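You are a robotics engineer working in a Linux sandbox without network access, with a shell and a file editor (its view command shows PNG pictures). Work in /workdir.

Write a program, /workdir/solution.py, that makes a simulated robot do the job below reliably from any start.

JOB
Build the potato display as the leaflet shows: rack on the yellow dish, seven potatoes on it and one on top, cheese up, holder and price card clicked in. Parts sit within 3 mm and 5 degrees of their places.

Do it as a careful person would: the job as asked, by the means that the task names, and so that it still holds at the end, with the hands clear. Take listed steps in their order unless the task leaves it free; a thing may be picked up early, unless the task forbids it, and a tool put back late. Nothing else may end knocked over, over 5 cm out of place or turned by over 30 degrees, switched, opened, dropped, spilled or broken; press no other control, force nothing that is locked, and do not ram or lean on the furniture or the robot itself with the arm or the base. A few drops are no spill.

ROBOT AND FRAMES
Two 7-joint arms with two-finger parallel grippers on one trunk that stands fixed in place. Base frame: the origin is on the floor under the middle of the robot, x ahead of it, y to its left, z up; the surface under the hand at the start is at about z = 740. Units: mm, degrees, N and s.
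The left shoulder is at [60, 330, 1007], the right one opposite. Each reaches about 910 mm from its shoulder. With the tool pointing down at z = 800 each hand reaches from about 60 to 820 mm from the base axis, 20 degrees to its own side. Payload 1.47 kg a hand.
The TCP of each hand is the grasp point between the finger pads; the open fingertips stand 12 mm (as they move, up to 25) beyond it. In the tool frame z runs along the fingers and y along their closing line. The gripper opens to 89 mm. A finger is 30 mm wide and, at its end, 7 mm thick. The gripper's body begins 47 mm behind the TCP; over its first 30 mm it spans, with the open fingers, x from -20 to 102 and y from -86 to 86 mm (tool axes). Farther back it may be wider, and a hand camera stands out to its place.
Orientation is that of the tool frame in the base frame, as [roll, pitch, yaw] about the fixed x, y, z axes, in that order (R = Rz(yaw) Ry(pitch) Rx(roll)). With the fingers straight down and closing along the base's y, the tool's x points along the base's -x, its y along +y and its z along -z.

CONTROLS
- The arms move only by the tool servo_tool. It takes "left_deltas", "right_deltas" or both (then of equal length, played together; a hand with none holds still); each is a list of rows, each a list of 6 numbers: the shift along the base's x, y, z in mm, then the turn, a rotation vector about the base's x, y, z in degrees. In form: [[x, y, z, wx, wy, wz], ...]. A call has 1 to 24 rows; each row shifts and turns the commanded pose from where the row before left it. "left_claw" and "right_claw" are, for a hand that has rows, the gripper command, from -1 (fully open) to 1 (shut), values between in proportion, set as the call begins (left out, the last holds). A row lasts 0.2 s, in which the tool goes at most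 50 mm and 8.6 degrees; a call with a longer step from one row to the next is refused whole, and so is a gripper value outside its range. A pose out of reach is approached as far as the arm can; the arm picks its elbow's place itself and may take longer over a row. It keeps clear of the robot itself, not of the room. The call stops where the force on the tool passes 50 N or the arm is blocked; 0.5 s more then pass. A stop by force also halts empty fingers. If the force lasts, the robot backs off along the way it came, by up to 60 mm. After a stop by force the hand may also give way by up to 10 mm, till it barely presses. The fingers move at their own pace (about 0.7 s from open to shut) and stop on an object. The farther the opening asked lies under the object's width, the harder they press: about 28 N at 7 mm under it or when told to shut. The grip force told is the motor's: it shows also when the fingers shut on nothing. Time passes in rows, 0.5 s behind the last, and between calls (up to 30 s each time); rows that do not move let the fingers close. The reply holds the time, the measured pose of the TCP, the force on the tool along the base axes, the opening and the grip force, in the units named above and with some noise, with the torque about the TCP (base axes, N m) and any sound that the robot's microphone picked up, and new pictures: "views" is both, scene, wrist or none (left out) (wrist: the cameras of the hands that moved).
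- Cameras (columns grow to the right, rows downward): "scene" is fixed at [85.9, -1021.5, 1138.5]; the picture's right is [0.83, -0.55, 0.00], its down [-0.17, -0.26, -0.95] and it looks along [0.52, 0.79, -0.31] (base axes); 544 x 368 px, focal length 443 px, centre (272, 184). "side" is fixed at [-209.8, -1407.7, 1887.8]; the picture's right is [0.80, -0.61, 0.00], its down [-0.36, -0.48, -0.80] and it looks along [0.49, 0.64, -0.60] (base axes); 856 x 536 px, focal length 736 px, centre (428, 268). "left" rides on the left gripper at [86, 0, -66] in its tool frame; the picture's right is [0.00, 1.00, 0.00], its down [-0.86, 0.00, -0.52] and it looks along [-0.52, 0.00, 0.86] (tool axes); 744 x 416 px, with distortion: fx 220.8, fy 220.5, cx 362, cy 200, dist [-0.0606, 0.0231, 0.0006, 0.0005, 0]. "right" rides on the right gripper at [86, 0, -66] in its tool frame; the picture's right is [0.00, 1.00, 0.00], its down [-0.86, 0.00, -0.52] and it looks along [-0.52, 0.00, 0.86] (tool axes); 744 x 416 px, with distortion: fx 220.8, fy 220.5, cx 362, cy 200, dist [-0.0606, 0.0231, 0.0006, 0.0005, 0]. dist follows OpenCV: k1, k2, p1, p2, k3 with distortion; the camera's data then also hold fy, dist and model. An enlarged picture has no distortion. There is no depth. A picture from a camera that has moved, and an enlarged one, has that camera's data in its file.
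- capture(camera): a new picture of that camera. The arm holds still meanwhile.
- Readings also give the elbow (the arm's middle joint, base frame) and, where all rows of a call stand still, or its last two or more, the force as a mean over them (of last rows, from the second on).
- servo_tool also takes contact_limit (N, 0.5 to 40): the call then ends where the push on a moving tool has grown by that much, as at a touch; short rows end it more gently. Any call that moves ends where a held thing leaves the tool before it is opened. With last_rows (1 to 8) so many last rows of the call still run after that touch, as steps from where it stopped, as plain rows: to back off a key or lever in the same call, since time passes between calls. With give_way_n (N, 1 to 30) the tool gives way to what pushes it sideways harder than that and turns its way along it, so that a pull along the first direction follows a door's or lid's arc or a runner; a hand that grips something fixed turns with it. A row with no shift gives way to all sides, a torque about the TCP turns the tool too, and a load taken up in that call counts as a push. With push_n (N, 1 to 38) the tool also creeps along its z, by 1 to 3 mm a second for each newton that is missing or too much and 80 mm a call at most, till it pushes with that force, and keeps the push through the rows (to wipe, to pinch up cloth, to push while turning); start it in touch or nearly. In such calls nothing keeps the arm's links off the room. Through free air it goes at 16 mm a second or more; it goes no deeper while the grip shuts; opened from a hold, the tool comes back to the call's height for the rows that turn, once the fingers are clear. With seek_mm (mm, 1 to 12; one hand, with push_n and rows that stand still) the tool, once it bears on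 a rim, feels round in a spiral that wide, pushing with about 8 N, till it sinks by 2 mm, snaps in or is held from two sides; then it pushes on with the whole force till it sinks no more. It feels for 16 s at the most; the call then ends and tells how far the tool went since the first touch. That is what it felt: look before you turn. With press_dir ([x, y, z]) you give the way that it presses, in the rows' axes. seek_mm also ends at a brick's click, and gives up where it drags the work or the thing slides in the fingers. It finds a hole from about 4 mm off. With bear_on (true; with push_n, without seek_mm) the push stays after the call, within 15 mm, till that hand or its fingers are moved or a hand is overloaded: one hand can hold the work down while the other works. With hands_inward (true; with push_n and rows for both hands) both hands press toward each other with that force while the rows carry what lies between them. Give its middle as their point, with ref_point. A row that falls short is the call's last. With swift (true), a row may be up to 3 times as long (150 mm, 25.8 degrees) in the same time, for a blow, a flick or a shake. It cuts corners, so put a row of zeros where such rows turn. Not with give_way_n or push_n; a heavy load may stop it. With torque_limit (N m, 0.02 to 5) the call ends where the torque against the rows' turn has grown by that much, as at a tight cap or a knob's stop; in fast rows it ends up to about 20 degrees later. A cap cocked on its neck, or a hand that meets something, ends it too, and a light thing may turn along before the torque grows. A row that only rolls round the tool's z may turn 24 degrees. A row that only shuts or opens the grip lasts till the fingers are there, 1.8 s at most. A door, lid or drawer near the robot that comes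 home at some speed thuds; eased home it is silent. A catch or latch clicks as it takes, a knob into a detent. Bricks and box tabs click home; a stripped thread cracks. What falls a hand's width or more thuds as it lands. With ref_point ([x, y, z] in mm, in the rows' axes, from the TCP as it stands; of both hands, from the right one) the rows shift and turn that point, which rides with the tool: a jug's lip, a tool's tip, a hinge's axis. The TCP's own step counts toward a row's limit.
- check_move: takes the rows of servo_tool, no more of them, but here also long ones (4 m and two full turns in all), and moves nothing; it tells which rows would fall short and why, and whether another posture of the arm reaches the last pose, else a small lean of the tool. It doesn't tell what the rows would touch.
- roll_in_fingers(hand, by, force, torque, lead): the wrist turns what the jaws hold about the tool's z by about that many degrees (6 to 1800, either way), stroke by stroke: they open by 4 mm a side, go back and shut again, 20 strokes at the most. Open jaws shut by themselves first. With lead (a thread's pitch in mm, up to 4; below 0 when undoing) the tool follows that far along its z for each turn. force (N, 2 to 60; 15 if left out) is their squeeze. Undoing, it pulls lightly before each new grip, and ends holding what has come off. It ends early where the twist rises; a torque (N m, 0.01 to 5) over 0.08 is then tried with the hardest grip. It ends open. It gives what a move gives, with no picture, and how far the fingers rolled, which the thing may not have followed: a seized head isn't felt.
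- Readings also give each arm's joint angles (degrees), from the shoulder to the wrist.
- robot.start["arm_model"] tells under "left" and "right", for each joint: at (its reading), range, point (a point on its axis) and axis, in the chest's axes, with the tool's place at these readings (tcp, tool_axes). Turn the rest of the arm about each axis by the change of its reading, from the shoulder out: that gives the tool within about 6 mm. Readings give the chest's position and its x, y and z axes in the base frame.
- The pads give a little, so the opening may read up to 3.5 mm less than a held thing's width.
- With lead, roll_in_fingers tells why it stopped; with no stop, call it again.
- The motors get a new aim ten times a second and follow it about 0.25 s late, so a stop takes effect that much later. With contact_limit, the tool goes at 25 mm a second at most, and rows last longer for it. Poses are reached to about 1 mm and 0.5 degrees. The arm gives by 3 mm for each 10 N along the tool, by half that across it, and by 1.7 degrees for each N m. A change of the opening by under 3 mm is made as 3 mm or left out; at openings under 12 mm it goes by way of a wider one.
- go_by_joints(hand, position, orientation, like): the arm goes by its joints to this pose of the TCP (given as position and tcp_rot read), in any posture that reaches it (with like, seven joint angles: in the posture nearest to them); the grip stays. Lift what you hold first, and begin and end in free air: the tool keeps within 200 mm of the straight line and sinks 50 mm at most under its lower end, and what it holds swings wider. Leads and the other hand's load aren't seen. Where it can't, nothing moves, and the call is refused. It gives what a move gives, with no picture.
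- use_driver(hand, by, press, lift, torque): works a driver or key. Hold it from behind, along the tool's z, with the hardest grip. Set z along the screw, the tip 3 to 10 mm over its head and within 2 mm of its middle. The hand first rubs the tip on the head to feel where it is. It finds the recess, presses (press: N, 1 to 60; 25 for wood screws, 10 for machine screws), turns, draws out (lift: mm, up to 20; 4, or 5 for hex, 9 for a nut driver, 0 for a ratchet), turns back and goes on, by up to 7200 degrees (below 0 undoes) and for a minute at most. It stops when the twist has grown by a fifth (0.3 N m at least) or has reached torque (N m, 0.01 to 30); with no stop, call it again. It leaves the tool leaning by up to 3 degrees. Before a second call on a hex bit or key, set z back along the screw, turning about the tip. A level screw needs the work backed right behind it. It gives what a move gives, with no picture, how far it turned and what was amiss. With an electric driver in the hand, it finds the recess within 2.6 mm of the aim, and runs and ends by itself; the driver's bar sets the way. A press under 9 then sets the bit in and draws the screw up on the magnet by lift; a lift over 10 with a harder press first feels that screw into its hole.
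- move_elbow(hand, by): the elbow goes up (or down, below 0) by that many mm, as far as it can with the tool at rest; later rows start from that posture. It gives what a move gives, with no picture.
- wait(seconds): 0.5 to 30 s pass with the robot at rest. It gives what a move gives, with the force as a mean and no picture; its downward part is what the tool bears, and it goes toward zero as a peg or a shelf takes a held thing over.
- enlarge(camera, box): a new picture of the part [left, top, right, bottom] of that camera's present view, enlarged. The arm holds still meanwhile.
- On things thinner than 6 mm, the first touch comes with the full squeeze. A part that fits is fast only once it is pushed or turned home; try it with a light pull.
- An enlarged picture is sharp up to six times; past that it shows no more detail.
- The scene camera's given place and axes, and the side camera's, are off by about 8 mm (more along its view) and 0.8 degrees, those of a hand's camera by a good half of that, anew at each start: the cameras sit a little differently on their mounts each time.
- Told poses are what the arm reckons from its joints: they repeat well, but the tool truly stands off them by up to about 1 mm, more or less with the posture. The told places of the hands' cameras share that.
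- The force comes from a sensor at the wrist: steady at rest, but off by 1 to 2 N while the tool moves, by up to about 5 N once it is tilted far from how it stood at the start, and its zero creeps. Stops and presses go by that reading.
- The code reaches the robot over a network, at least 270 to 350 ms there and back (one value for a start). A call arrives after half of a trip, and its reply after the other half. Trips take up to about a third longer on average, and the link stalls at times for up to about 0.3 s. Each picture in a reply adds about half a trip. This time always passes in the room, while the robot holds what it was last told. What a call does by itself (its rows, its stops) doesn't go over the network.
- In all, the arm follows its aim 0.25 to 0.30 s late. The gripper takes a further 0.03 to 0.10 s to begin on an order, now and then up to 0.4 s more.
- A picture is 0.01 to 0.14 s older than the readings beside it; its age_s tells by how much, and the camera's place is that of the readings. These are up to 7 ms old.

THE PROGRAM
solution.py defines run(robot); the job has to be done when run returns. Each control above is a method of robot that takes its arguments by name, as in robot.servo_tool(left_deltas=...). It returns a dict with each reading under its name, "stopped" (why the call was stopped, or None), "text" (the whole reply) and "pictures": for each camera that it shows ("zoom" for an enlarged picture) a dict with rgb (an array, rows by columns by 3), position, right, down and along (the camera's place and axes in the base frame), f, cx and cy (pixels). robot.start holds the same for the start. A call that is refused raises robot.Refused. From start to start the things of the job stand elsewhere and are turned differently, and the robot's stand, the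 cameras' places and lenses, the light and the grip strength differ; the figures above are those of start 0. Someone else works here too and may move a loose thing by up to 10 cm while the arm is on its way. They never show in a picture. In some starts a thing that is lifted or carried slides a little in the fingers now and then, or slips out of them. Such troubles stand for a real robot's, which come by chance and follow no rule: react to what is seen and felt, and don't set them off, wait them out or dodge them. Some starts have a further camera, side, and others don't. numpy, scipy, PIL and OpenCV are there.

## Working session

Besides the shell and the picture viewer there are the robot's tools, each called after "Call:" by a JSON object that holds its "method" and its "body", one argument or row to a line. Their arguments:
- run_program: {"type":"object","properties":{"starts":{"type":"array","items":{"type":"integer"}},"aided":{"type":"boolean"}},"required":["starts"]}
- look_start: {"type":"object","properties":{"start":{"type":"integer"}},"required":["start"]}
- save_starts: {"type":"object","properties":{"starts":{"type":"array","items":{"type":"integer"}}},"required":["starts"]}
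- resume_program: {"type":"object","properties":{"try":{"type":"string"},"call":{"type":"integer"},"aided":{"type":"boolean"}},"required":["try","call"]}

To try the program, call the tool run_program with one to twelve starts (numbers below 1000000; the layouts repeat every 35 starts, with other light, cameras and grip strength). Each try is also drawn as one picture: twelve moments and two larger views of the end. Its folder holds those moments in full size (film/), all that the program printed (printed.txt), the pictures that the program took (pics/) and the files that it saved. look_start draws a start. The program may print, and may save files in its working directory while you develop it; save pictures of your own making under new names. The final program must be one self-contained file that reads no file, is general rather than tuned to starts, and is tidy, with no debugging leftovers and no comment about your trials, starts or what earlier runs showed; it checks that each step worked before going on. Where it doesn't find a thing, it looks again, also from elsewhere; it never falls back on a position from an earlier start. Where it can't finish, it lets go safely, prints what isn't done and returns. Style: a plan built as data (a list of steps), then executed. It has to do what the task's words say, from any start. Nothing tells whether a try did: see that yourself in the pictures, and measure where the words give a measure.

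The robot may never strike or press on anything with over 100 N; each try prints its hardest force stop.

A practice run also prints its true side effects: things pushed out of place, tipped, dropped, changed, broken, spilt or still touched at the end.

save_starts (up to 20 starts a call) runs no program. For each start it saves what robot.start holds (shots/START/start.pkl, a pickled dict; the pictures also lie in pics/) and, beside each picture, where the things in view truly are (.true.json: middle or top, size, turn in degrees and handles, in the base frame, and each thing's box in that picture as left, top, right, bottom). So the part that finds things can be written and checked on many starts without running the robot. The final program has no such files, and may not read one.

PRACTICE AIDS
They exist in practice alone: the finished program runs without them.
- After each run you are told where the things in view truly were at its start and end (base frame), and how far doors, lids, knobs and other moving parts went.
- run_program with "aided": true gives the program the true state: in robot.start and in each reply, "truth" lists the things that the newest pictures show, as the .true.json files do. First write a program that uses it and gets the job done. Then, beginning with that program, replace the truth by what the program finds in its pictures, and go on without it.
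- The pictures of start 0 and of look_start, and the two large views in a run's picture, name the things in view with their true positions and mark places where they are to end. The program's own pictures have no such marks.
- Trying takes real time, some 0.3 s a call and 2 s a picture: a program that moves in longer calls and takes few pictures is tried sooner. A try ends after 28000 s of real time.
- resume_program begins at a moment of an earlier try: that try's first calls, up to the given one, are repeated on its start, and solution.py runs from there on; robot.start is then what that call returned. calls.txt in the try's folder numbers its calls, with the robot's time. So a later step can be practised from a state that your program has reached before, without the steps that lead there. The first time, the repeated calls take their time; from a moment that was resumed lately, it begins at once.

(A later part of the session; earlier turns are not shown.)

Call:
{"method": "run_program", "body": {
  "starts": [192,210,211,212,213,214,215,216,217,218],
  "aided": true
}}

```text
start 192: the program ran to its end; ended at 1405 s after 963 calls; force stops 0; side effects: none; picture: runs/046_start192/film.png
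truly, at the start (base frame, mm): square yellow dish middle [595.0, -209.0, 776.0], turned 4.0 degrees; potato rack middle [480.0, -515.0, 765.0], turned -164.0 degrees; cheese potato middle [509.0, 87.0, 764.0], turned 178.0 degrees; cheese potato middle [517.0, 173.0, 764.0], turned 171.0 degrees; cheese potato middle [522.0, 256.0, 764.0], turned -4.0 degrees; cheese potato middle [606.0, 78.0, 764.0], turned 175.0 degrees; cheese potato middle [612.0, 161.0, 764.0], turned -9.0 degrees; cheese potato middle [622.0, 250.0, 764.0], turned 180.0 degrees; cheese potato middle [702.0, 67.0, 764.0], turned -1.0 degrees; cheese potato middle [712.0, 155.0, 764.0], turned 173.0 degrees; card holder middle [834.0, -303.0, 811.0], turned -54.0 degrees; cheese potato price card middle [903.0, -395.0, 781.0], turned -54.0 degrees; dark baking tray middle [613.0, 163.0, 746.0], turned -95.0 degrees; uncapped kale pouch middle [557.0, 400.0, 806.0], turned -87.0 degrees; uncapped kale pouch middle [627.0, 400.0, 806.0], turned -92.0 degrees; uncapped kale pouch middle [697.0, 400.0, 806.0], turned -89.0 degrees
truly, at the end (base frame, mm): square yellow dish middle [480.0, -373.0, 776.0], turned 27.0 degrees; potato rack middle [551.0, -414.0, 820.0], turned -112.0 degrees; cheese potato middle [615.0, -509.0, 839.0], turned -90.0 degrees; cheese potato middle [629.0, -400.0, 835.0], turned -112.0 degrees; cheese potato middle [576.0, -344.0, 835.0], turned -111.0 degrees; cheese potato middle [517.0, -488.0, 835.0], turned -112.0 degrees; cheese potato middle [502.0, -404.0, 837.0], turned -93.0 degrees; cheese potato middle [490.0, -337.0, 835.0], turned -131.0 degrees; cheese potato middle [360.0, -476.0, 761.0], turned -132.0 degrees; cheese potato middle [351.0, -273.0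, 760.0], turned -127.0 degrees; card holder middle [649.0, -457.0, 881.0], turned -114.0 degrees; cheese potato price card middle [656.0, -558.0, 781.0], turned -89.0 degrees; uncapped kale pouch middle [557.0, 400.0, 806.0], turned -87.0 degrees; uncapped carrot pouch middle [557.0, 520.0, 806.0], turned -93.0 degrees; uncapped kale pouch middle [627.0, 400.0, 806.0], turned -92.0 degrees; uncapped carrot pouch middle [627.0, 520.0, 806.0], turned -88.0 degrees
truly, parts that move: pizza box inner wall turns from 90 (shut) to 0 (open) degrees: 0 at the start, 0 to 0 on the way, 0 at the end; pizza box wall top turns from 90 (shut) to 0 (open) degrees: -0 at the start, -0 to -0 on the way, -0 at the end; pizza box right front ear turns from 90 (shut) to 0 (open) degrees: -0 at the start, -0 to -0 on the way, -0 at the end; pizza box front wall turns from 90 (shut) to 0 (open) degrees: -0 at the start, -0 to -0 on the way, -0 at the end; pizza box left front ear turns from 90 (shut) to 0 (open) degrees: -0 at the start, -0 to -0 on the way, -0 at the end
holder clicked in: the rack is not where it was
holder clicked in: the rack is not where it was
holder clicked in: the rack is not where it was
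holder clicked in: the rack is not where it was
holder clicked in: the rack is not where it was
holder clicked in: the rack is not where it was
block back in its place: the right hand has met something
block back in its place: the right hand has met something
block back in its place: the right hand has met something
block back in its place: the right hand has met something
block back in its place: the right hand has met something
block back in its place: the right hand has met something
Not done: holder clicked in; price card clicked in; block back in its place

start 210: the program ran to its end; ended at 1415 s after 973 calls; force stops 0; side effects: none; picture: runs/046_start210/film.png
truly, at the start (base frame, mm): square yellow dish middle [575.0, -186.0, 776.0], turned -93.0 degrees; potato rack middle [471.0, -529.0, 765.0], turned -11.0 degrees; cheese potato middle [476.0, 61.0, 764.0], turned -179.0 degrees; cheese potato middle [479.0, 146.0, 764.0], turned 174.0 degrees; cheese potato middle [480.0, 229.0, 764.0], turned -1.0 degrees; cheese potato middle [574.0, 57.0, 764.0], turned 178.0 degrees; cheese potato middle [575.0, 140.0, 764.0], turned -6.0 degrees; cheese potato middle [580.0, 229.0, 764.0], turned -177.0 degrees; cheese potato middle [670.0, 50.0, 764.0], turned 2.0 degrees; cheese potato middle [675.0, 139.0, 764.0], turned 176.0 degrees; card holder middle [769.0, -467.0, 811.0], turned -55.0 degrees; cheese potato price card middle [836.0, -561.0, 781.0], turned -55.0 degrees; dark baking tray middle [576.0, 141.0, 746.0], turned -92.0 degrees; uncapped kale pouch middle [557.0, 400.0, 806.0], turned -87.0 degrees; uncapped kale pouch middle [627.0, 400.0, 806.0], turned -92.0 degrees; uncapped kale pouch middle [697.0,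 400.0, 806.0], turned -89.0 degrees
truly, at the end (base frame, mm): square yellow dish middle [568.0, -447.0, 776.0], turned -93.0 degrees; potato rack middle [544.0, -241.0, 795.0], turned -95.0 degrees; cheese potato middle [428.0, -378.0, 761.0], turned 85.0 degrees; cheese potato middle [361.0, -378.0, 761.0], turned -86.0 degrees; cheese potato middle [422.0, -309.0, 764.0], turned 72.0 degrees; cheese potato middle [403.0, -499.0, 761.0], turned -15.0 degrees; cheese potato middle [377.0, -445.0, 760.0], turned -90.0 degrees; cheese potato middle [249.0, -83.0, 761.0], turned -101.0 degrees; cheese potato middle [311.0, -297.0, 760.0], turned -139.0 degrees; cheese potato middle [325.0, -199.0, 760.0], turned -150.0 degrees; card holder middle [718.0, -494.0, 792.0], turned -105.0 degrees; cheese potato price card middle [660.0, -609.0, 781.0], turned -114.0 degrees; uncapped kale pouch middle [557.0, 400.0, 806.0], turned -87.0 degrees; uncapped carrot pouch middle [557.0, 520.0, 806.0], turned -93.0 degrees; uncapped kale pouch middle [627.0, 400.0, 806.0], turned -92.0 degrees; uncapped carrot pouch middle [627.0, 520.0, 806.0], turned -88.0 degrees
truly, parts that move: pizza box inner wall turns from 90 (shut) to 0 (open) degrees: 0 at the start, 0 to 0 on the way, 0 at the end; pizza box wall top turns from 90 (shut) to 0 (open) degrees: -0 at the start, -0 to -0 on the way, -0 at the end; pizza box right front ear turns from 90 (shut) to 0 (open) degrees: -0 at the start, -0 to -0 on the way, -0 at the end; pizza box left front ear turns from 90 (shut) to 0 (open) degrees: -0 at the start, -0 to -0 on the way, -0 at the end
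back left potato on the rack: the potato is not where it was
holder clicked in: the rack is not where it was
holder clicked in: the rack is not where it was
holder clicked in: the rack is not where it was
holder clicked in: the rack is not where it was
holder clicked in: the rack is not seen on the dish
holder clicked in: the rack is not seen on the dish
block back in its place: the right hand has met something
block back in its place: the right hand has met something
block back in its place: the right hand has met something
block back in its place: the right hand has met something
block back in its place: the right hand has met something
block back in its place: the right hand has met something
Not done: holder clicked in; price card clicked in; block back in its place

start 211: the program ran to its end; ended at 1533 s after 1027 calls; force stops 0; side effects: none; picture: runs/046_start211/film.png
truly, at the start (base frame, mm): square yellow dish middle [597.0, -164.0, 776.0], turned -87.0 degrees; potato rack middle [484.0, -495.0, 765.0], turned 53.0 degrees; cheese potato middle [528.0, 66.0, 764.0], turned -176.0 degrees; cheese potato middle [528.0, 152.0, 764.0], turned 177.0 degrees; cheese potato middle [525.0, 235.0, 764.0], turned 2.0 degrees; cheese potato middle [626.0, 67.0, 764.0], turned -179.0 degrees; cheese potato middle [623.0, 150.0, 764.0], turned -3.0 degrees; cheese potato middle [625.0, 239.0, 764.0], turned -174.0 degrees; cheese potato middle [723.0, 65.0, 764.0], turned 5.0 degrees; cheese potato middle [724.0, 154.0, 764.0], turned 179.0 degrees; card holder middle [818.0, -361.0, 811.0], turned -66.0 degrees; cheese potato price card middle [866.0, -465.0, 781.0], turned -66.0 degrees; dark baking tray middle [625.0, 152.0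, 746.0], turned -89.0 degrees; uncapped kale pouch middle [557.0, 400.0, 806.0], turned -87.0 degrees
truly, at the end (base frame, mm): square yellow dish middle [603.0, -157.0, 776.0], turned -80.0 degrees; potato rack middle [635.0, -322.0, 808.0], turned -128.0 degrees; cheese potato middle [676.0, -463.0, 773.0], turned -141.0 degrees; cheese potato middle [727.0, -351.0, 807.0], turned -147.0 degrees; cheese potato middle [621.0, -442.0, 786.0], turned 172.0 degrees; cheese potato middle [622.0, -490.0, 765.0], turned -147.0 degrees; cheese potato middle [685.0, -329.0, 817.0], turned -111.0 degrees; cheese potato middle [342.0, -156.0, 760.0], turned -46.0 degrees; cheese potato middle [530.0, -381.0, 812.0], turned -67.0 degrees; cheese potato middle [340.0, -272.0, 761.0], turned -38.0 degrees; card holder middle [728.0, -399.0, 840.0], turned 53.0 degrees; cheese potato price card middle [717.0, -501.0, 781.0], turned -105.0 degrees; uncapped kale pouch middle [557.0, 400.0, 806.0], turned -87.0 degrees; uncapped carrot pouch middle [557.0, 520.0, 806.0], turned -93.0 degrees; uncapped kale pouch middle [627.0, 400.0, 806.0], turned -92.0 degrees; uncapped carrot pouch middle [627.0, 520.0, 806.0], turned -88.0 degrees
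truly, parts that move: pizza box inner wall turns from 90 (shut) to 0 (open) degrees: 0 at the start, 0 to 0 on the way, 0 at the end; pizza box wall top turns from 90 (shut) to 0 (open) degrees: -0 at the start, -0 to -0 on the way, -0 at the end; pizza box right front ear turns from 90 (shut) to 0 (open) degrees: -0 at the start, -0 to -0 on the way, -0 at the end; pizza box front wall turns from 90 (shut) to 0 (open) degrees: -0 at the start, -0 to -0 on the way, -0 at the end
holder clicked in: the rack is not where it was
holder clicked in: the rack is not where it was
holder clicked in: the rack is not where it was
holder clicked in: the rack is not where it was
holder clicked in: the rack is not where it was
holder clicked in: the holder is not seen in the fingers
block back in its place: the fingers met something on their way down
block back in its place: the fingers met something on their way down
block back in its place: the fingers met something on their way down
block back in its place: the fingers met something on their way down
block back in its place: the fingers met something on their way down
block back in its place: the fingers met something on their way down
Not done: holder clicked in; price card clicked in; block back in its place

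start 212: the program ran to its end; ended at 1422 s after 966 calls; force stops 0; side effects: none; picture: runs/046_start212/film.png
truly, at the start (base frame, mm): square yellow dish middle [684.0, -232.0, 776.0], turned -93.0 degrees; potato rack middle [586.0, -555.0, 765.0], turned 159.0 degrees; cheese potato middle [521.0, -10.0, 764.0], turned -178.0 degrees; cheese potato middle [523.0, 76.0, 764.0], turned 175.0 degrees; cheese potato middle [522.0, 159.0, 764.0], turned 0.0 degrees; cheese potato middle [620.0, -11.0, 764.0], turned 179.0 degrees; cheese potato middle [619.0, 71.0, 764.0], turned -5.0 degrees; cheese potato middle [622.0, 161.0, 764.0], turned -176.0 degrees; cheese potato middle [716.0, -16.0, 764.0], turned 3.0 degrees; cheese potato middle [719.0, 73.0, 764.0], turned 177.0 degrees; card holder middle [857.0, -487.0, 811.0], turned -102.0 degrees; cheese potato price card middle [834.0, -600.0, 781.0], turned -102.0 degrees; dark baking tray middle [620.0, 73.0, 746.0], turned -91.0 degrees; uncapped kale pouch middle [607.0, 350.0, 806.0], turned -87.0 degrees; slotted block middle [846.0, -544.0, 754.0], turned -102.0 degrees
truly, at the end (base frame, mm): square yellow dish middle [684.0, -234.0, 776.0], turned -94.0 degrees; potato rack middle [728.0, -385.0, 818.0], turned -151.0 degrees; cheese potato middle [585.0, -576.0, 760.0], turned -108.0 degrees; cheese potato middle [590.0, -254.0, 771.0], turned -133.0 degrees; cheese potato middle [664.0, -266.0, 767.0], turned 108.0 degrees; cheese potato middle [509.0, -420.0, 761.0], turned -161.0 degrees; cheese potato middle [721.0, -209.0, 767.0], turned 72.0 degrees; cheese potato middle [419.0, -312.0, 773.0], turned -140.0 degrees; cheese potato middle [400.0, -366.0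, 760.0], turned -115.0 degrees; cheese potato middle [608.0, -191.0, 766.0], turned -119.0 degrees; card holder middle [787.0, -494.0, 801.0], turned -151.0 degrees; cheese potato price card middle [744.0, -560.0, 781.0], turned -134.0 degrees; uncapped kale pouch middle [607.0, 350.0, 806.0], turned -87.0 degrees; uncapped carrot pouch middle [607.0, 470.0, 806.0], turned -93.0 degrees; uncapped kale pouch middle [677.0, 350.0, 806.0], turned -92.0 degrees; uncapped carrot pouch middle [677.0, 470.0, 806.0], turned -88.0 degrees
truly, parts that move: pizza box inner wall turns from 90 (shut) to 0 (open) degrees: 0 at the start, 0 to 0 on the way, 0 at the end; pizza box wall top turns from 90 (shut) to 0 (open) degrees: -0 at the start, -0 to -0 on the way, -0 at the end
front right potato on the rack: the potato is not where it was
holder clicked in: the rack is not where it was
holder clicked in: the rack is not where it was
holder clicked in: the holder is not seen in the fingers
holder clicked in: the rack is not where it was
holder clicked in: the rack is not where it was
holder clicked in: the rack is not where it was
block back in its place: the fingers met something on their way down
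block back in its place: the fingers met something on their way down
block back in its place: the fingers met something on their way down
block back in its place: the fingers met something on their way down
block back in its place: the fingers met something on their way down
block back in its place: the fingers met something on their way down
Not done: holder clicked in; price card clicked in; block back in its place

start 213: the program ran to its end; ended at 1396 s after 1007 calls; force stops 0; side effects: none; picture: runs/046_start213/film.png
truly, at the start (base frame, mm): square yellow dish middle [627.0, -176.0, 776.0], turned -91.0 degrees; potato rack middle [606.0, -517.0, 765.0], turned -112.0 degrees; cheese potato middle [484.0, 57.0, 764.0], turned -177.0 degrees; cheese potato middle [484.0, 143.0, 764.0], turned 176.0 degrees; cheese potato middle [481.0, 225.0, 764.0], turned 1.0 degrees; cheese potato middle [582.0, 57.0, 764.0], turned -180.0 degrees; cheese potato middle [579.0, 140.0, 764.0], turned -4.0 degrees; cheese potato middle [581.0, 229.0, 764.0], turned -175.0 degrees; cheese potato middle [678.0, 54.0, 764.0], turned 4.0 degrees; cheese potato middle [679.0, 143.0, 764.0], turned 178.0 degrees; card holder middle [873.0, -411.0, 811.0], turned -104.0 degrees; cheese potato price card middle [847.0, -523.0, 781.0], turned -104.0 degrees; dark baking tray middle [580.0, 141.0, 746.0], turned -90.0 degrees; uncapped kale pouch middle [607.0, 400.0, 806.0], turned -87.0 degrees; uncapped kale pouch middle [677.0, 400.0, 806.0], turned -92.0 degrees; uncapped carrot pouch middle [607.0, 520.0, 806.0], turned -93.0 degrees
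truly, at the end (base frame, mm): square yellow dish middle [607.0, -201.0, 776.0], turned -84.0 degrees; potato rack middle [761.0, -340.0, 818.0], turned -101.0 degrees; cheese potato middle [890.0, -423.0, 764.0], turned -97.0 degrees; cheese potato middle [972.0, -356.0, 764.0], turned -82.0 degrees; cheese potato middle [927.0, -363.0, 760.0], turned -90.0 degrees; cheese potato middle [884.0, -322.0, 760.0], turned 149.0 degrees; cheese potato middle [946.0, -275.0, 764.0], turned -45.0 degrees; cheese potato middle [333.0, -69.0, 764.0], turned 41.0 degrees; cheese potato middle [455.0, -334.0, 761.0], turned -113.0 degrees; cheese potato middle [426.0, -228.0, 760.0], turned -109.0 degrees; card holder middle [878.0, -363.0, 855.0], turned -102.0 degrees; cheese potato price card middle [715.0, -486.0, 781.0], turned -125.0 degrees; uncapped kale pouch middle [607.0, 400.0, 806.0], turned -87.0 degrees; uncapped carrot pouch middle [607.0, 520.0, 806.0], turned -93.0 degrees; uncapped kale pouch middle [677.0, 400.0, 806.0], turned -92.0 degrees; uncapped carrot pouch middle [677.0, 520.0, 806.0], turned -88.0 degrees
truly, parts that move: pizza box inner wall turns from 90 (shut) to 0 (open) degrees: 0 at the start, 0 to 0 on the way, 0 at the end; pizza box wall top turns from 90 (shut) to 0 (open) degrees: -0 at the start, -0 to -0 on the way, -0 at the end; pizza box front wall turns from 90 (shut) to 0 (open) degrees: -0 at the start, -0 to -0 on the way, -0 at the end; pizza box left front ear turns from 90 (shut) to 0 (open) degrees: -0 at the start, -0 to -0 on the way, -0 at the end
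holder clicked in: the rack is not where it was
holder clicked in: the rack is not where it was
holder clicked in: the rack is not where it was
holder clicked in: the rack is not where it was
holder clicked in: the rack is not where it was
holder clicked in: the rack is not where it was
block back in its place: the right hand has met something
block back in its place: the right hand has met something
block back in its place: the right hand has met something
block back in its place: the right hand has met something
block back in its place: the right hand has met something
block back in its place: the right hand has met something
Not done: holder clicked in; price card clicked in; block back in its place

start 214: the program ran to its end; ended at 1368 s after 979 calls; force stops 0; side effects: none; picture: runs/046_start214/film.png
truly, at the start (base frame, mm): square yellow dish middle [589.0, -199.0, 776.0], turned -87.0 degrees; potato rack middle [463.0, -528.0, 765.0], turned -51.0 degrees; cheese potato middle [509.0, 53.0, 764.0], turned -171.0 degrees; cheese potato middle [500.0, 139.0, 764.0], turned -178.0 degrees; cheese potato middle [488.0, 221.0, 764.0], turned 7.0 degrees; cheese potato middle [606.0, 64.0, 764.0], turned -174.0 degrees; cheese potato middle [595.0, 146.0, 764.0], turned 2.0 degrees; cheese potato middle [587.0, 235.0, 764.0], turned -169.0 degrees; cheese potato middle [702.0, 71.0, 764.0], turned 10.0 degrees; cheese potato middle [694.0, 160.0, 764.0], turned -176.0 degrees; card holder middle [832.0, -350.0, 811.0], turned -89.0 degrees; cheese potato price card middle [836.0, -465.0, 781.0], turned -89.0 degrees; dark baking tray middle [596.0, 148.0, 746.0], turned -84.0 degrees; uncapped kale pouch middle [557.0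, 400.0, 806.0], turned -87.0 degrees
truly, at the end (base frame, mm): square yellow dish middle [574.0, -220.0, 776.0], turned -81.0 degrees; potato rack middle [670.0, -339.0, 828.0], turned -126.0 degrees; cheese potato middle [483.0, -228.0, 770.0], turned 131.0 degrees; cheese potato middle [539.0, -214.0, 770.0], turned -115.0 degrees; cheese potato middle [423.0, -300.0, 764.0], turned -68.0 degrees; cheese potato middle [311.0, -293.0, 761.0], turned -158.0 degrees; cheese potato middle [481.0, -172.0, 779.0], turned -131.0 degrees; cheese potato middle [397.0, -170.0, 760.0], turned -92.0 degrees; cheese potato middle [407.0, -367.0, 761.0], turned -80.0 degrees; cheese potato middle [393.0, -257.0, 760.0], turned -135.0 degrees; card holder middle [767.0, -412.0, 796.0], turned -127.0 degrees; cheese potato price card middle [751.0, -468.0, 781.0], turned -113.0 degrees; uncapped kale pouch middle [557.0, 400.0, 806.0], turned -87.0 degrees; uncapped carrot pouch middle [557.0, 520.0, 806.0], turned -93.0 degrees; uncapped kale pouch middle [627.0, 400.0, 806.0], turned -92.0 degrees; uncapped carrot pouch middle [627.0, 520.0, 806.0], turned -88.0 degrees
truly, parts that move: pizza box inner wall turns from 90 (shut) to 0 (open) degrees: 0 at the start, 0 to 0 on the way, 0 at the end
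holder clicked in: the holder is not seen in the fingers
holder clicked in: the rack is not where it was
holder clicked in: the rack is not where it was
holder clicked in: the rack is not where it was
holder clicked in: the rack is not where it was
holder clicked in: the rack is not where it was
block back in its place: the fingers met something on their way down
block back in its place: the fingers met something on their way down
block back in its place: the fingers met something on their way down
block back in its place: the fingers met something on their way down
block back in its place: the fingers met something on their way down
block back in its place: the fingers met something on their way down
Not done: holder clicked in; price card clicked in; block back in its place

start 215: the program ran to its end; ended at 1376 s after 982 calls; force stops 0; side effects: none; picture: runs/046_start215/film.png
truly, at the start (base frame, mm): square yellow dish middle [607.0, -158.0, 776.0], turned -85.0 degrees; potato rack middle [537.0, -483.0, 765.0], turned 26.0 degrees; cheese potato middle [449.0, 87.0, 764.0], turned 177.0 degrees; cheese potato middle [457.0, 173.0, 764.0], turned 170.0 degrees; cheese potato middle [463.0, 255.0, 764.0], turned -5.0 degrees; cheese potato middle [546.0, 77.0, 764.0], turned 174.0 degrees; cheese potato middle [552.0, 160.0, 764.0], turned -10.0 degrees; cheese potato middle [563.0, 249.0, 764.0], turned 179.0 degrees; cheese potato middle [641.0, 65.0, 764.0], turned -2.0 degrees; cheese potato middle [652.0, 153.0, 764.0], turned 172.0 degrees; card holder middle [802.0, -420.0, 811.0], turned -65.0 degrees; cheese potato price card middle [850.0, -524.0, 781.0], turned -65.0 degrees; uncapped kale pouch middle [557.0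, 400.0, 806.0], turned -87.0 degrees; uncapped kale pouch middle [627.0, 400.0, 806.0], turned -92.0 degrees; uncapped kale pouch middle [697.0, 400.0, 806.0], turned -89.0 degrees; uncapped carrot pouch middle [557.0, 520.0, 806.0], turned -93.0 degrees
truly, at the end (base frame, mm): square yellow dish middle [579.0, -212.0, 776.0], turned -82.0 degrees; potato rack middle [679.0, -343.0, 814.0], turned -139.0 degrees; cheese potato middle [716.0, -469.0, 790.0], turned -165.0 degrees; cheese potato middle [661.0, -456.0, 805.0], turned -144.0 degrees; cheese potato middle [441.0, -289.0, 761.0], turned -64.0 degrees; cheese potato middle [808.0, -466.0, 764.0], turned 174.0 degrees; cheese potato middle [311.0, -246.0, 760.0], turned -61.0 degrees; cheese potato middle [280.0, -122.0, 760.0], turned -121.0 degrees; cheese potato middle [857.0, -446.0, 760.0], turned -81.0 degrees; cheese potato middle [728.0, -397.0, 805.0], turned -170.0 degrees; card holder middle [756.0, -438.0, 837.0], turned -137.0 degrees; cheese potato price card middle [689.0, -537.0, 781.0], turned -107.0 degrees; uncapped kale pouch middle [557.0, 400.0, 806.0], turned -87.0 degrees; uncapped carrot pouch middle [557.0, 520.0, 806.0], turned -93.0 degrees; uncapped kale pouch middle [627.0, 400.0, 806.0], turned -92.0 degrees; uncapped carrot pouch middle [627.0, 520.0, 806.0], turned -88.0 degrees
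truly, parts that move: pizza box inner wall turns from 90 (shut) to 0 (open) degrees: 0 at the start, 0 to 0 on the way, 0 at the end
holder clicked in: the rack is not where it was
holder clicked in: the rack is not seen on the dish
holder clicked in: the rack is not seen on the dish
holder clicked in: the rack is not seen on the dish
holder clicked in: the rack is not seen on the dish
holder clicked in: the rack is not seen on the dish
block back in its place: the right hand has met something
block back in its place: the block is not to be seen
block back in its place: the fingers met something on their way down
block back in its place: the fingers met something on their way down
block back in its place: the fingers met something on their way down
block back in its place: the fingers met something on their way down
Not done: holder clicked in; price card clicked in; block back in its place

start 216: the program ran to its end; ended at 1446 s after 994 calls; force stops 0; side effects: none; picture: runs/046_start216/film.png
truly, at the start (base frame, mm): square yellow dish middle [555.0, -167.0, 776.0], turned 70.0 degrees; potato rack middle [568.0, -480.0, 765.0], turned -91.0 degrees; cheese potato middle [526.0, 79.0, 764.0], turned -175.0 degrees; cheese potato middle [523.0, 165.0, 764.0], turned 178.0 degrees; cheese potato middle [517.0, 248.0, 764.0], turned 3.0 degrees; cheese potato middle [624.0, 83.0, 764.0], turned -178.0 degrees; cheese potato middle [619.0, 166.0, 764.0], turned -2.0 degrees; cheese potato middle [617.0, 255.0, 764.0], turned -173.0 degrees; cheese potato middle [720.0, 84.0, 764.0], turned 6.0 degrees; cheese potato middle [719.0, 173.0, 764.0], turned -180.0 degrees; card holder middle [861.0, -382.0, 811.0], turned -85.0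 degrees; cheese potato price card middle [872.0, -496.0, 781.0], turned -85.0 degrees; dark baking tray middle [620.0, 168.0, 746.0], turned -88.0 degrees; uncapped kale pouch middle [607.0, 400.0, 806.0], turned -87.0 degrees; uncapped kale pouch middle [677.0, 400.0, 806.0], turned -92.0 degrees
truly, at the end (base frame, mm): square yellow dish middle [541.0, -188.0, 776.0], turned 75.0 degrees; potato rack middle [678.0, -255.0, 814.0], turned -120.0 degrees; cheese potato middle [770.0, -406.0, 764.0], turned -112.0 degrees; cheese potato middle [864.0, -320.0, 765.0], turned -134.0 degrees; cheese potato middle [826.0, -357.0, 767.0], turned 149.0 degrees; cheese potato middle [746.0, -459.0, 760.0], turned -59.0 degrees; cheese potato middle [858.0, -248.0, 765.0], turned -149.0 degrees; cheese potato middle [813.0, -293.0, 764.0], turned -122.0 degrees; cheese potato middle [298.0, -216.0, 760.0], turned -134.0 degrees; cheese potato middle [732.0, -304.0, 785.0], turned 28.0 degrees; card holder middle [785.0, -319.0, 805.0], turned -120.0 degrees; cheese potato price card middle [786.0, -502.0, 781.0], turned -130.0 degrees; uncapped kale pouch middle [607.0, 400.0, 806.0], turned -87.0 degrees; uncapped carrot pouch middle [607.0, 520.0, 806.0], turned -93.0 degrees; uncapped kale pouch middle [677.0, 400.0, 806.0], turned -92.0 degrees; uncapped carrot pouch middle [677.0, 520.0, 806.0], turned -88.0 degrees
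truly, parts that move: pizza box inner wall turns from 90 (shut) to 0 (open) degrees: 0 at the start, 0 to 0 on the way, 0 at the end; pizza box wall top turns from 90 (shut) to 0 (open) degrees: -0 at the start, -0 to -0 on the way, -0 at the end; pizza box front wall turns from 90 (shut) to 0 (open) degrees: -0 at the start, -0 to -0 on the way, -0 at the end; pizza box left front ear turns from 90 (shut) to 0 (open) degrees: -0 at the start, -0 to -0 on the way, -0 at the end
front right potato on the rack: the potato is not where it was
holder clicked in: the rack is not where it was
holder clicked in: the rack is not where it was
holder clicked in: the rack is not where it was
holder clicked in: the rack is not where it was
holder clicked in: the rack is not where it was
holder clicked in: the rack is not seen on the dish
block back in its place: the fingers met something on their way down
block back in its place: the fingers met something on their way down
block back in its place: the fingers met something on their way down
block back in its place: the fingers met something on their way down
block back in its place: the fingers met something on their way down
Not done: holder clicked in; price card clicked in; block back in its place

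start 217: the program ran to its end; ended at 1682 s after 1118 calls; force stops 1, the hardest at 66 N; side effects: none; picture: runs/046_start217/film.png
truly, at the start (base frame, mm): square yellow dish middle [626.0, -149.0, 776.0], turned -88.0 degrees; potato rack middle [486.0, -444.0, 765.0], turned -175.0 degrees; cheese potato middle [518.0, 94.0, 764.0], turned -176.0 degrees; cheese potato middle [517.0, 180.0, 764.0], turned 177.0 degrees; cheese potato middle [513.0, 263.0, 764.0], turned 2.0 degrees; cheese potato middle [616.0, 97.0, 764.0], turned -179.0 degrees; cheese potato middle [612.0, 179.0, 764.0], turned -3.0 degrees; cheese potato middle [612.0, 269.0, 764.0], turned -174.0 degrees; cheese potato middle [712.0, 95.0, 764.0], turned 5.0 degrees; cheese potato middle [712.0, 185.0, 764.0], turned 179.0 degrees; card holder middle [901.0, -319.0, 811.0], turned -123.0 degrees; cheese potato price card middle [840.0, -416.0, 781.0], turned -123.0 degrees; dark baking tray middle [613.0, 181.0, 746.0], turned -89.0 degrees; uncapped kale pouch middle [557.0, 450.0, 806.0], turned -87.0 degrees; uncapped kale pouch middle [627.0, 450.0, 806.0], turned -92.0 degrees
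truly, at the end (base frame, mm): square yellow dish middle [687.0, -107.0, 776.0], turned -100.0 degrees; potato rack middle [736.0, -371.0, 805.0], turned -121.0 degrees; cheese potato middle [703.0, -559.0, 764.0], turned 167.0 degrees; cheese potato middle [731.0, -283.0, 760.0], turned -70.0 degrees; cheese potato middle [655.0, -429.0, 761.0], turned -160.0 degrees; cheese potato middle [668.0, -505.0, 764.0], turned -134.0 degrees; cheese potato middle [743.0, -534.0, 768.0], turned -88.0 degrees; cheese potato middle [599.0, -302.0, 761.0], turned 156.0 degrees; cheese potato middle [711.0, -460.0, 763.0], turned -72.0 degrees; cheese potato middle [677.0, -319.0, 760.0], turned 87.0 degrees; card holder middle [838.0, -436.0, 839.0], turned -122.0 degrees; cheese potato price card middle [809.0, -492.0, 769.0], turned -178.0 degrees; uncapped kale pouch middle [557.0, 450.0, 806.0], turned -87.0 degrees; uncapped carrot pouch middle [557.0, 570.0, 806.0], turned -93.0 degrees; uncapped kale pouch middle [627.0, 450.0, 806.0], turned -92.0 degrees; uncapped carrot pouch middle [627.0, 570.0, 806.0], turned -88.0 degrees
truly, parts that move: pizza box inner wall turns from 90 (shut) to 0 (open) degrees: 0 at the start, 0 to 0 on the way, 0 at the end; pizza box wall top turns from 90 (shut) to 0 (open) degrees: -0 at the start, -0 to -0 on the way, -0 at the end; pizza box right front ear turns from 90 (shut) to 0 (open) degrees: -0 at the start, -0 to -0 on the way, -0 at the end; pizza box left front ear turns from 90 (shut) to 0 (open) degrees: -0 at the start, -0 to -0 on the way, -0 at the end; pizza box front wall turns from 90 (shut) to 0 (open) degrees: -0 at the start, -0 to -0 on the way, -0 at the end
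left potato on the rack: the left hand was stopped
price card clicked in: the right hand has met something
price card clicked in: the holder is not where it was
price card clicked in: the holder is not where it was
price card clicked in: the holder is not where it was
price card clicked in: the card is not seen in the fingers
price card clicked in: the card is not seen in the fingers
block back in its place: the block is not to be seen
block back in its place: the block is not to be seen
Not done: price card clicked in

start 218: the program ran to its end; ended at 1319 s after 906 calls; force stops 0; side effects: none; picture: runs/046_start218/film.png
truly, at the start (base frame, mm): square yellow dish middle [598.0, -212.0, 776.0], turned -90.0 degrees; potato rack middle [537.0, -542.0, 765.0], turned -104.0 degrees; cheese potato middle [443.0, 9.0, 764.0], turned -171.0 degrees; cheese potato middle [434.0, 94.0, 764.0], turned -178.0 degrees; cheese potato middle [422.0, 176.0, 764.0], turned 7.0 degrees; cheese potato middle [541.0, 20.0, 764.0], turned -174.0 degrees; cheese potato middle [529.0, 102.0, 764.0], turned 2.0 degrees; cheese potato middle [521.0, 191.0, 764.0], turned -169.0 degrees; cheese potato middle [636.0, 27.0, 764.0], turned 10.0 degrees; cheese potato middle [628.0, 116.0, 764.0], turned -176.0 degrees; card holder middle [792.0, -497.0, 811.0], turned -98.0 degrees; cheese potato price card middle [776.0, -611.0, 781.0], turned -98.0 degrees; dark baking tray middle [530.0, 103.0, 746.0], turned -84.0 degrees; uncapped kale pouch middle [557.0, 350.0, 806.0], turned -87.0 degrees; uncapped kale pouch middle [627.0, 350.0, 806.0], turned -92.0 degrees; uncapped kale pouch middle [697.0, 350.0, 806.0], turned -89.0 degrees
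truly, at the end (base frame, mm): square yellow dish middle [578.0, -235.0, 776.0], turned -83.0 degrees; potato rack middle [654.0, -428.0, 822.0], turned -114.0 degrees; cheese potato middle [693.0, -528.0, 839.0], turned -127.0 degrees; cheese potato middle [734.0, -407.0, 837.0], turned -114.0 degrees; cheese potato middle [606.0, -415.0, 838.0], turned -103.0 degrees; cheese potato middle [618.0, -494.0, 838.0], turned -115.0 degrees; cheese potato middle [681.0, -353.0, 836.0], turned -113.0 degrees; cheese potato middle [581.0, -334.0, 835.0], turned -156.0 degrees; cheese potato middle [361.0, -347.0, 760.0], turned -106.0 degrees; cheese potato middle [387.0, -279.0, 760.0], turned -133.0 degrees; card holder middle [751.0, -471.0, 885.0], turned -115.0 degrees; cheese potato price card middle [705.0, -583.0, 781.0], turned -114.0 degrees; uncapped kale pouch middle [557.0, 350.0, 806.0], turned -87.0 degrees; uncapped carrot pouch middle [557.0, 470.0, 806.0], turned -93.0 degrees; uncapped kale pouch middle [627.0, 350.0, 806.0], turned -92.0 degrees; uncapped carrot pouch middle [627.0, 470.0, 806.0], turned -88.0 degrees
truly, parts that move: pizza box inner wall turns from 90 (shut) to 0 (open) degrees: 0 at the start, 0 to 0 on the way, 0 at the end; pizza box wall top turns from 90 (shut) to 0 (open) degrees: -0 at the start, -0 to -0 on the way, -0 at the end; pizza box front wall turns from 90 (shut) to 0 (open) degrees: -0 at the start, -0 to -0 on the way, -0 at the end; pizza box left front ear turns from 90 (shut) to 0 (open) degrees: -0 at the start, -0 to -0 on the way, -0 at the end
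holder clicked in: the rack is not where it was
holder clicked in: the rack is not where it was
holder clicked in: the rack is not where it was
holder clicked in: the rack is not where it was
holder clicked in: the rack is not where it was
holder clicked in: the rack is not where it was
block back in its place: the right hand has met something
block back in its place: the right hand has met something
block back in its place: the right hand has met something
block back in its place: the right hand has met something
block back in its place: the right hand has met something
block back in its place: the right hand has met something
Not done: holder clicked in; price card clicked in; block back in its place
```

```bash
cd /workdir/runs/046_start192; awk '/ACT holder/{f=1} f' log.txt | cut -c1-200 | head -22; grep -n clickin trace.txt | head -6 | cut -c1-200; echo; cd ../046_start217; awk '/ACT holder/{f=1} f' log.txt | cut -c1-230 | head -42
```

```text
ACT holder clicked in #643 973s R [-12, -22, -12, 139, 13, 35, -34] [-2, -328, 1298]
    117_finddish_rz see_dish (595.0 -208.9 810.4 yaw -85.8 tilt 0.0) 0.90 T(595 -209 776 yaw 4 tilt 0)
    117_finddish_rz see_rack (594.3 -208.4 814.5 yaw -85.7 tilt 0.6) 0.75 T(594 -208 820 yaw -86 tilt 0)
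    118_findblock_rz see_block (652.4 -499.9 768.0 yaw -90.6 tilt 0.0) 0.90 T(652 -499 754 yaw -91 tilt 0)
    118_findblock_rz see_outline (649.8 -442.8 746.0 yaw -90.9 tilt 0.0) 0.66 
    119_takeholder_rw see_outline (649.5 -443.3 746.0 yaw -90.9 tilt 0.0) 0.79 
    121_lineupholder_rz see_outline (677.0 -251.0 872.6 yaw -85.2 tilt 1.9) 0.82 
    in hand holder [-0.0, 2.6, -0.7, 1.6, 0.1, 0.4]
    122_lineupholder_rw see_rack (594.5 -208.4 814.5 yaw -85.6 tilt 0.6) 0.79 T(594 -208 820 yaw -86 tilt 0)
    122_lineupholder_rw see_outline (701.5 -199.6 845.2 yaw -85.7 tilt 0.2) 0.76 
    ! #674 clickin 1020s r [693.9, -200.8, 901.3] [-2.4, -1.1, 7.1] 12.0 [16, 22, -5, 111, -7, 18, 15] heard: snap
    124_lineupholder_rz see_outline (694.4 -255.5 875.8 yaw -83.4 tilt 12.7) 0.58 
    in hand holder [6.6, 17.3, 2.5, 10.6, -4.7, 2.1]
    125_lineupholder_rw see_rack None 0.26 T(585 -198 847 yaw -88 tilt 3)
  TROUBLE #688 ['x', 'setholder', 'clickin', 'lineupholder'] the rack is not where it was
  TROUBLE #699 ['x', 'recover'] the right hand has met something
ACT holder clicked in #704 1058s R [-8, 12, -6, 114, 13, 37, -18] [171, -350, 1283]
    127_lineupholder_rz see_outline (679.5 -254.6 874.0 yaw -83.0 tilt 4.5) 0.57 
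    in hand holder [4.3, 5.2, 2.1, 2.7, -2.6, 2.6]
    128_lineupholder_rw see_rack None 0.34 T(586 -187 842 yaw -91 tilt 10)
  TROUBLE #721 ['x', 'setholder', 'clickin', 'lineupholder'] the rack is not where it was
  TROUBLE #729 ['x', 'recover'] the right hand has met something
549:674 1020 clickin r 24 [693.9, -200.8, 901.3] [-179.9, -29.3, 3.9] F [-2.4, -1.1, 7.1] w 12.0 [16, 22, -5, 111, -7, 18, 15] None
550:675 1022 clickin r 3 [694.9, -200.5, 900.7] [-179.9, -29.7, 3.9] F [-3.4, -1.9, 11.5] w 12.0 [16, 22, -5, 111, -8, 17, 15] None
551:676 1024 clickin r 9 [693.3, -200.3, 933.6] [-179.9, -29.2, 3.9] F [-0.8, 0.0, -6.5] w 12.0 [16, 19, -4, 110, -7, 22, 14] None

ACT holder clicked in #707 1046s R [14, 5, -11, 113, -2, 32, 4] [137, -322, 1294]
    129_finddish_rz see_dish (625.2 -150.0 809.9 yaw -88.5 tilt 0.0) 0.88 T(626 -149 776 yaw -88 tilt 0)
    129_finddish_rz see_rack (624.9 -150.6 813.9 yaw -88.6 tilt 0.7) 0.76 T(625 -150 820 yaw -89 tilt 0)
    130_findblock_rz see_block (812.2 -354.1 768.0 yaw -116.3 tilt 0.0) 0.95 T(813 -354 754 yaw -116 tilt 0)
    130_findblock_rz see_outline (840.3 -303.6 746.0 yaw -116.0 tilt 0.0) 0.95 
    131_takeholder_rw see_outline (841.2 -303.4 746.0 yaw -116.0 tilt 0.0) 0.70 
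    133_lineupholder_rz see_outline (699.0 -197.9 870.2 yaw -89.3 tilt 1.7) 0.79 
    in hand holder [0.4, -3.5, -2.3, -1.7, -0.1, -0.4]
    134_lineupholder_rw see_rack (625.0 -149.6 813.9 yaw -88.2 tilt 0.7) 0.79 T(625 -150 820 yaw -89 tilt 0)
    134_lineupholder_rw see_outline (731.8 -148.3 844.0 yaw -88.7 tilt 0.1) 0.69 
    ! #739 clickin 1091s r [726.8, -145.7, 901.4] [-2.5, -1.0, 8.2] 12.1 [25, 30, -10, 101, -11, 19, 25] heard: snap
    135_finddish_rz see_dish (625.3 -150.1 809.6 yaw -88.4 tilt 0.0) 0.90 T(626 -149 776 yaw -88 tilt 0)
    135_finddish_rz see_rack (625.0 -150.6 813.5 yaw -88.5 tilt 0.7) 0.77 T(626 -149 820 yaw -89 tilt 0)
    136_holdersits_rz see_outline (733.5 -145.9 813.8 yaw -88.0 tilt 0.0) 1.00 
    OFF holdersits [-1.9, 1.1, 0.3, 0.0, 0.0, 0.6] True
DONE holder clicked in #749 1104s
ACT price card clicked in #749 1104s R [24, 16, -7, 94, -5, 50, 20] [183, -281, 1274]
    137_findblock_rz see_block (812.0 -354.3 768.0 yaw -116.3 tilt 0.0) 0.96 T(813 -354 754 yaw -116 tilt 0)
    137_findblock_rz see_outline (786.7 -405.6 746.0 yaw -116.2 tilt 0.0) 1.00 
    138_takecard_rw see_outline (812.1 -353.1 768.0 yaw -116.3 tilt 0.0) 0.64 
    139_lineupcard_lz see_outline (733.5 -145.9 818.0 yaw -88.0 tilt 0.5) 0.96 
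    139_lineupcard_lz see_outline (733.2 -145.5 965.7 yaw -87.8 tilt 0.2) 1.00 
    in hand card [0.4, -0.0, -1.9, 0.0, 0.3, -0.0]
    140_lineupcard_lz see_outline (733.5 -146.0 818.0 yaw -88.0 tilt 0.5) 0.93 
    140_lineupcard_lz see_outline (733.1 -144.8 964.3 yaw -87.7 tilt 0.6) 1.00 
    in hand card [0.0, 0.0, -0.2, 0.0, 0.1, 0.0]
    ! #789 clickin 1165s r [733.3, -145.6, 1007.9] [-0.9, 1.2, 6.3] 2.0 [-6, 49, 11, 54, 46, 82, -100] heard: snap
    141_lineupcard_lz see_outline (733.3 -141.4 810.2 yaw -88.0 tilt 1.3) 0.49 
    141_lineupcard_lz see_outline (734.1 -144.6 969.5 yaw -87.7 tilt 0.6) 1.00 
    in hand card [-0.7, -0.0, 18.7, -0.0, -1.8, 0.0]
    142_lineupcard_lz see_outline (733.4 -142.1 822.6 yaw -88.0 tilt 1.0) 0.54 
    142_lineupcard_lz see_outline (733.5 -145.5 974.7 yaw -88.0 tilt 1.2) 0.74 
    in hand card [0.8, -0.0, 5.9, 0.0, 0.2, -0.0]
    143_lineupcard_lz see_outline (733.4 -142.3 820.9 yaw -88.0 tilt 0.8) 0.58 
    143_lineupcard_lz see_outline (733.2 -144.7 964.9 yaw -87.9 tilt 1.2) 0.63 
    in hand card [0.0, 0.0, -1.6, 0.0, 0.4, -0.0]
    ! #817 clickin 1195s r [732.8, -146.7, 1010.3] [0.1, 1.5, -4.3] 2.0 [-7, 49, 12, 54, 47, 83, -100] stopped in row 7 (right hand): the force on the tool changed by as much as was asked; the commanded pose now lies on the row's 
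    ! #818 clickin 1213s r [732.1, -147.1, 1007.6] [0.9, 1.0, 1.1] 2.0 [-8, 50, 14, 52, 46, 83, -100] the right tool went since the first touch: [-0.6, -0.3, -2.6]
    144_lineupcard_lz see_outline (733.6 -147.8 818.1 yaw -88.0 tilt 1.1) 0.56 
    144_lineupcard_lz see_outline (732.5 -145.6 962.9 yaw -86.5 tilt 0.6) 0.63 
    in hand card [-0.2, -0.1, 3.6, 0.0, 1.6, -0.0]
    145_lineupcard_lz see_outline (733.6 -149.0 819.6 yaw -88.0 tilt 1.5) 0.58 
```

```bash
cd /workdir/runs; grep -h "snap" 04[34]_*/log.txt | cut -c1-200 | head -50
```

```text
    ! #643 clickin 962s r [674.3, -190.0, 904.1] [-2.7, -1.8, 7.9] 12.1 [-3, 21, 18, 112, -34, 25, 43] heard: snap
    ! #693 clickin 1038s r [684.5, -189.7, 1007.0] [-1.5, -0.9, 7.8] 2.0 [1, 30, 5, 74, 23, 74, -88] heard: snap
    ! #740 clickin 1170s r [697.0, -158.0, 906.5] [-2.4, -0.5, 6.8] 11.9 [19, 24, -3, 106, -13, 23, 24] heard: snap
    ! #790 clickin 1246s r [705.7, -157.3, 1007.9] [-0.5, -0.1, 7.2] 2.0 [12, 41, -11, 56, 32, 84, -92] heard: snap
    ! #669 clickin 984s r [739.3, -232.4, 901.4] [-2.7, -1.7, 6.6] 11.9 [6, 29, 3, 100, -18, 24, 26] heard: snap
    ! #713 clickin 1052s r [748.2, -232.1, 1007.6] [-1.3, -0.3, 7.5] 2.0 [-16, 52, 16, 50, 42, 84, -99] heard: snap
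    ! #639 clickin 934s r [725.7, -177.6, 901.4] [-4.0, -2.5, 8.7] 12.0 [-2, 30, 18, 100, -36, 26, 41] heard: snap
    ! #707 clickin 1028s r [734.5, -178.2, 1006.7] [-0.3, -1.4, 8.4] 2.1 [-24, 52, 41, 60, 25, 74, -94] heard: snap
    ! #673 clickin 1026s r [686.8, -193.3, 904.9] [-2.3, 0.6, 7.9] 12.1 [10, 21, 2, 112, -16, 19, 22] heard: snap
    ! #721 clickin 1104s r [696.9, -192.9, 1007.4] [-1.0, 0.6, 5.5] 2.0 [-5, 37, 9, 65, 30, 80, -97] heard: snap
    ! #649 clickin 933s r [708.6, -147.0, 901.7] [-1.9, -1.5, 9.0] 12.2 [-15, 33, 36, 100, -48, 31, 44] heard: snap
    ! #717 clickin 1026s r [715.7, -145.3, 1008.4] [-0.2, 0.4, 8.0] 1.9 [-10, 47, 29, 53, 14, 80, -87] heard: snap
    ! #737 clickin 1077s r [649.7, -201.7, 901.1] [-2.7, -0.4, 9.6] 11.9 [-9, 19, 26, 114, -51, 33, 74] heard: snap
    ! #778 clickin 1146s r [657.0, -206.2, 1005.8] [-0.8, 0.4, 6.8] 2.1 [-37, 20, 39, 106, 54, 52, -104] heard: snap
    ! #663 clickin 1005s r [726.9, -145.7, 901.3] [-2.3, -0.9, 8.6] 12.0 [-2, 32, 21, 98, -41, 26, 45] heard: snap
    ! #704 clickin 1075s r [735.3, -146.3, 1007.3] [0.4, 0.5, 7.6] 2.0 [-24, 58, 50, 55, 15, 74, -88] heard: snap
    ! #722 clickin 1010s r [698.1, -211.8, 900.7] [-3.4, -1.3, 8.0] 11.9 [0, 24, 12, 108, -23, 23, 28] heard: snap
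    ! #772 clickin 1084s r [707.9, -210.6, 1007.3] [-0.9, -1.1, 6.0] 2.0 [-5, 39, 12, 59, 17, 81, -88] heard: snap
    ! #689 clickin 1030s r [735.6, -117.1, 901.2] [-0.9, -0.3, 8.1] 12.0 [-8, 39, 35, 90, -53, 37, 53] heard: snap
    ! #757 clickin 1126s r [743.7, -117.0, 1007.3] [-0.9, 0.0, 8.4] 1.9 [-6, 49, 15, 55, 44, 76, -96] heard: snap
    ! #824 clickin 1248s r [737.5, -178.1, 905.2] [-1.7, 0.1, 7.5] 12.0 [43, 35, -33, 97, 19, 25, 5] heard: snap
    ! #863 clickin 1312s r [745.0, -178.7, 1007.7] [-2.0, 0.4, 3.4] 2.0 [4, 50, -17, 53, 67, 90, -103] heard: snap
    ! #772 clickin 1211s r [679.0, -105.0, 901.1] [-3.1, -1.8, 8.3] 11.8 [15, 25, 6, 106, -26, 23, 36] heard: snap
    ! #792 clickin 1192s r [566.7, -161.4, 901.3] [-3.7, -2.8, 9.3] 12.0 [35, 4, -17, 136, -18, 13, 27] heard: snap
    ! #833 clickin 1259s r [576.8, -159.2, 1007.3] [-1.3, -0.7, 8.4] 2.0 [48, 17, -46, 97, 38, 77, -106] heard: snap
    ! #763 clickin 1129s r [730.9, -147.2, 901.4] [-3.1, -1.3, 6.8] 12.0 [0, 33, 20, 94, -36, 31, 42] heard: snap
    ! #813 clickin 1204s r [740.4, -147.7, 1007.4] [-1.3, -0.2, 6.8] 1.9 [-9, 48, 22, 54, 30, 76, -90] heard: snap
    ! #691 clickin 1000s r [713.4, -196.6, 914.4] [-2.5, -1.0, 8.2] 12.0 [-14, 27, 29, 106, -59, 24, 64] heard: snap
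    ! #730 clickin 1061s r [725.3, -198.1, 1007.0] [-0.1, 0.5, 7.6] 2.0 [-23, 45, 41, 64, 7, 72, -80] heard: snap
    ! #786 clickin 1160s r [724.1, -199.0, 901.5] [-3.4, -0.9, 9.1] 11.9 [-6, 29, 20, 102, -31, 25, 31] heard: snap
    ! #852 clickin 1248s r [730.7, -196.5, 1009.6] [-1.7, 0.1, 6.9] 2.0 [-27, 56, 48, 55, 15, 78, -91] heard: snap
    ! #640 clickin 944s r [629.4, -234.6, 900.3] [-1.3, -0.8, 6.5] 11.9 [9, 12, 2, 124, -33, 21, 51] heard: snap
    ! #699 clickin 1030s r [636.0, -235.6, 1006.8] [-0.4, 0.6, 5.2] 1.9 [3, 16, -2, 95, 28, 66, -88] heard: snap
    ! #560 clickin 840s r [697.1, -298.8, 901.4] [-1.4, -0.2, 5.4] 12.0 [12, 21, -9, 113, -1, 19, 8] heard: snap
    ! #608 clickin 916s r [707.0, -299.0, 1009.9] [-0.3, 0.3, 1.5] 2.1 [-15, 41, 1, 64, 51, 90, -108] heard: snap | stopped in row 22 (right hand): the force on the tool changed by as much as was aske
    ! #665 clickin 986s r [708.4, -157.4, 901.5] [-2.3, -1.2, 7.8] 11.9 [5, 28, 12, 101, -31, 27, 42] heard: snap
    ! #713 clickin 1058s r [717.9, -157.1, 1007.7] [-0.2, -0.1, 8.1] 2.0 [7, 42, -1, 55, 25, 80, -86] heard: snap
```

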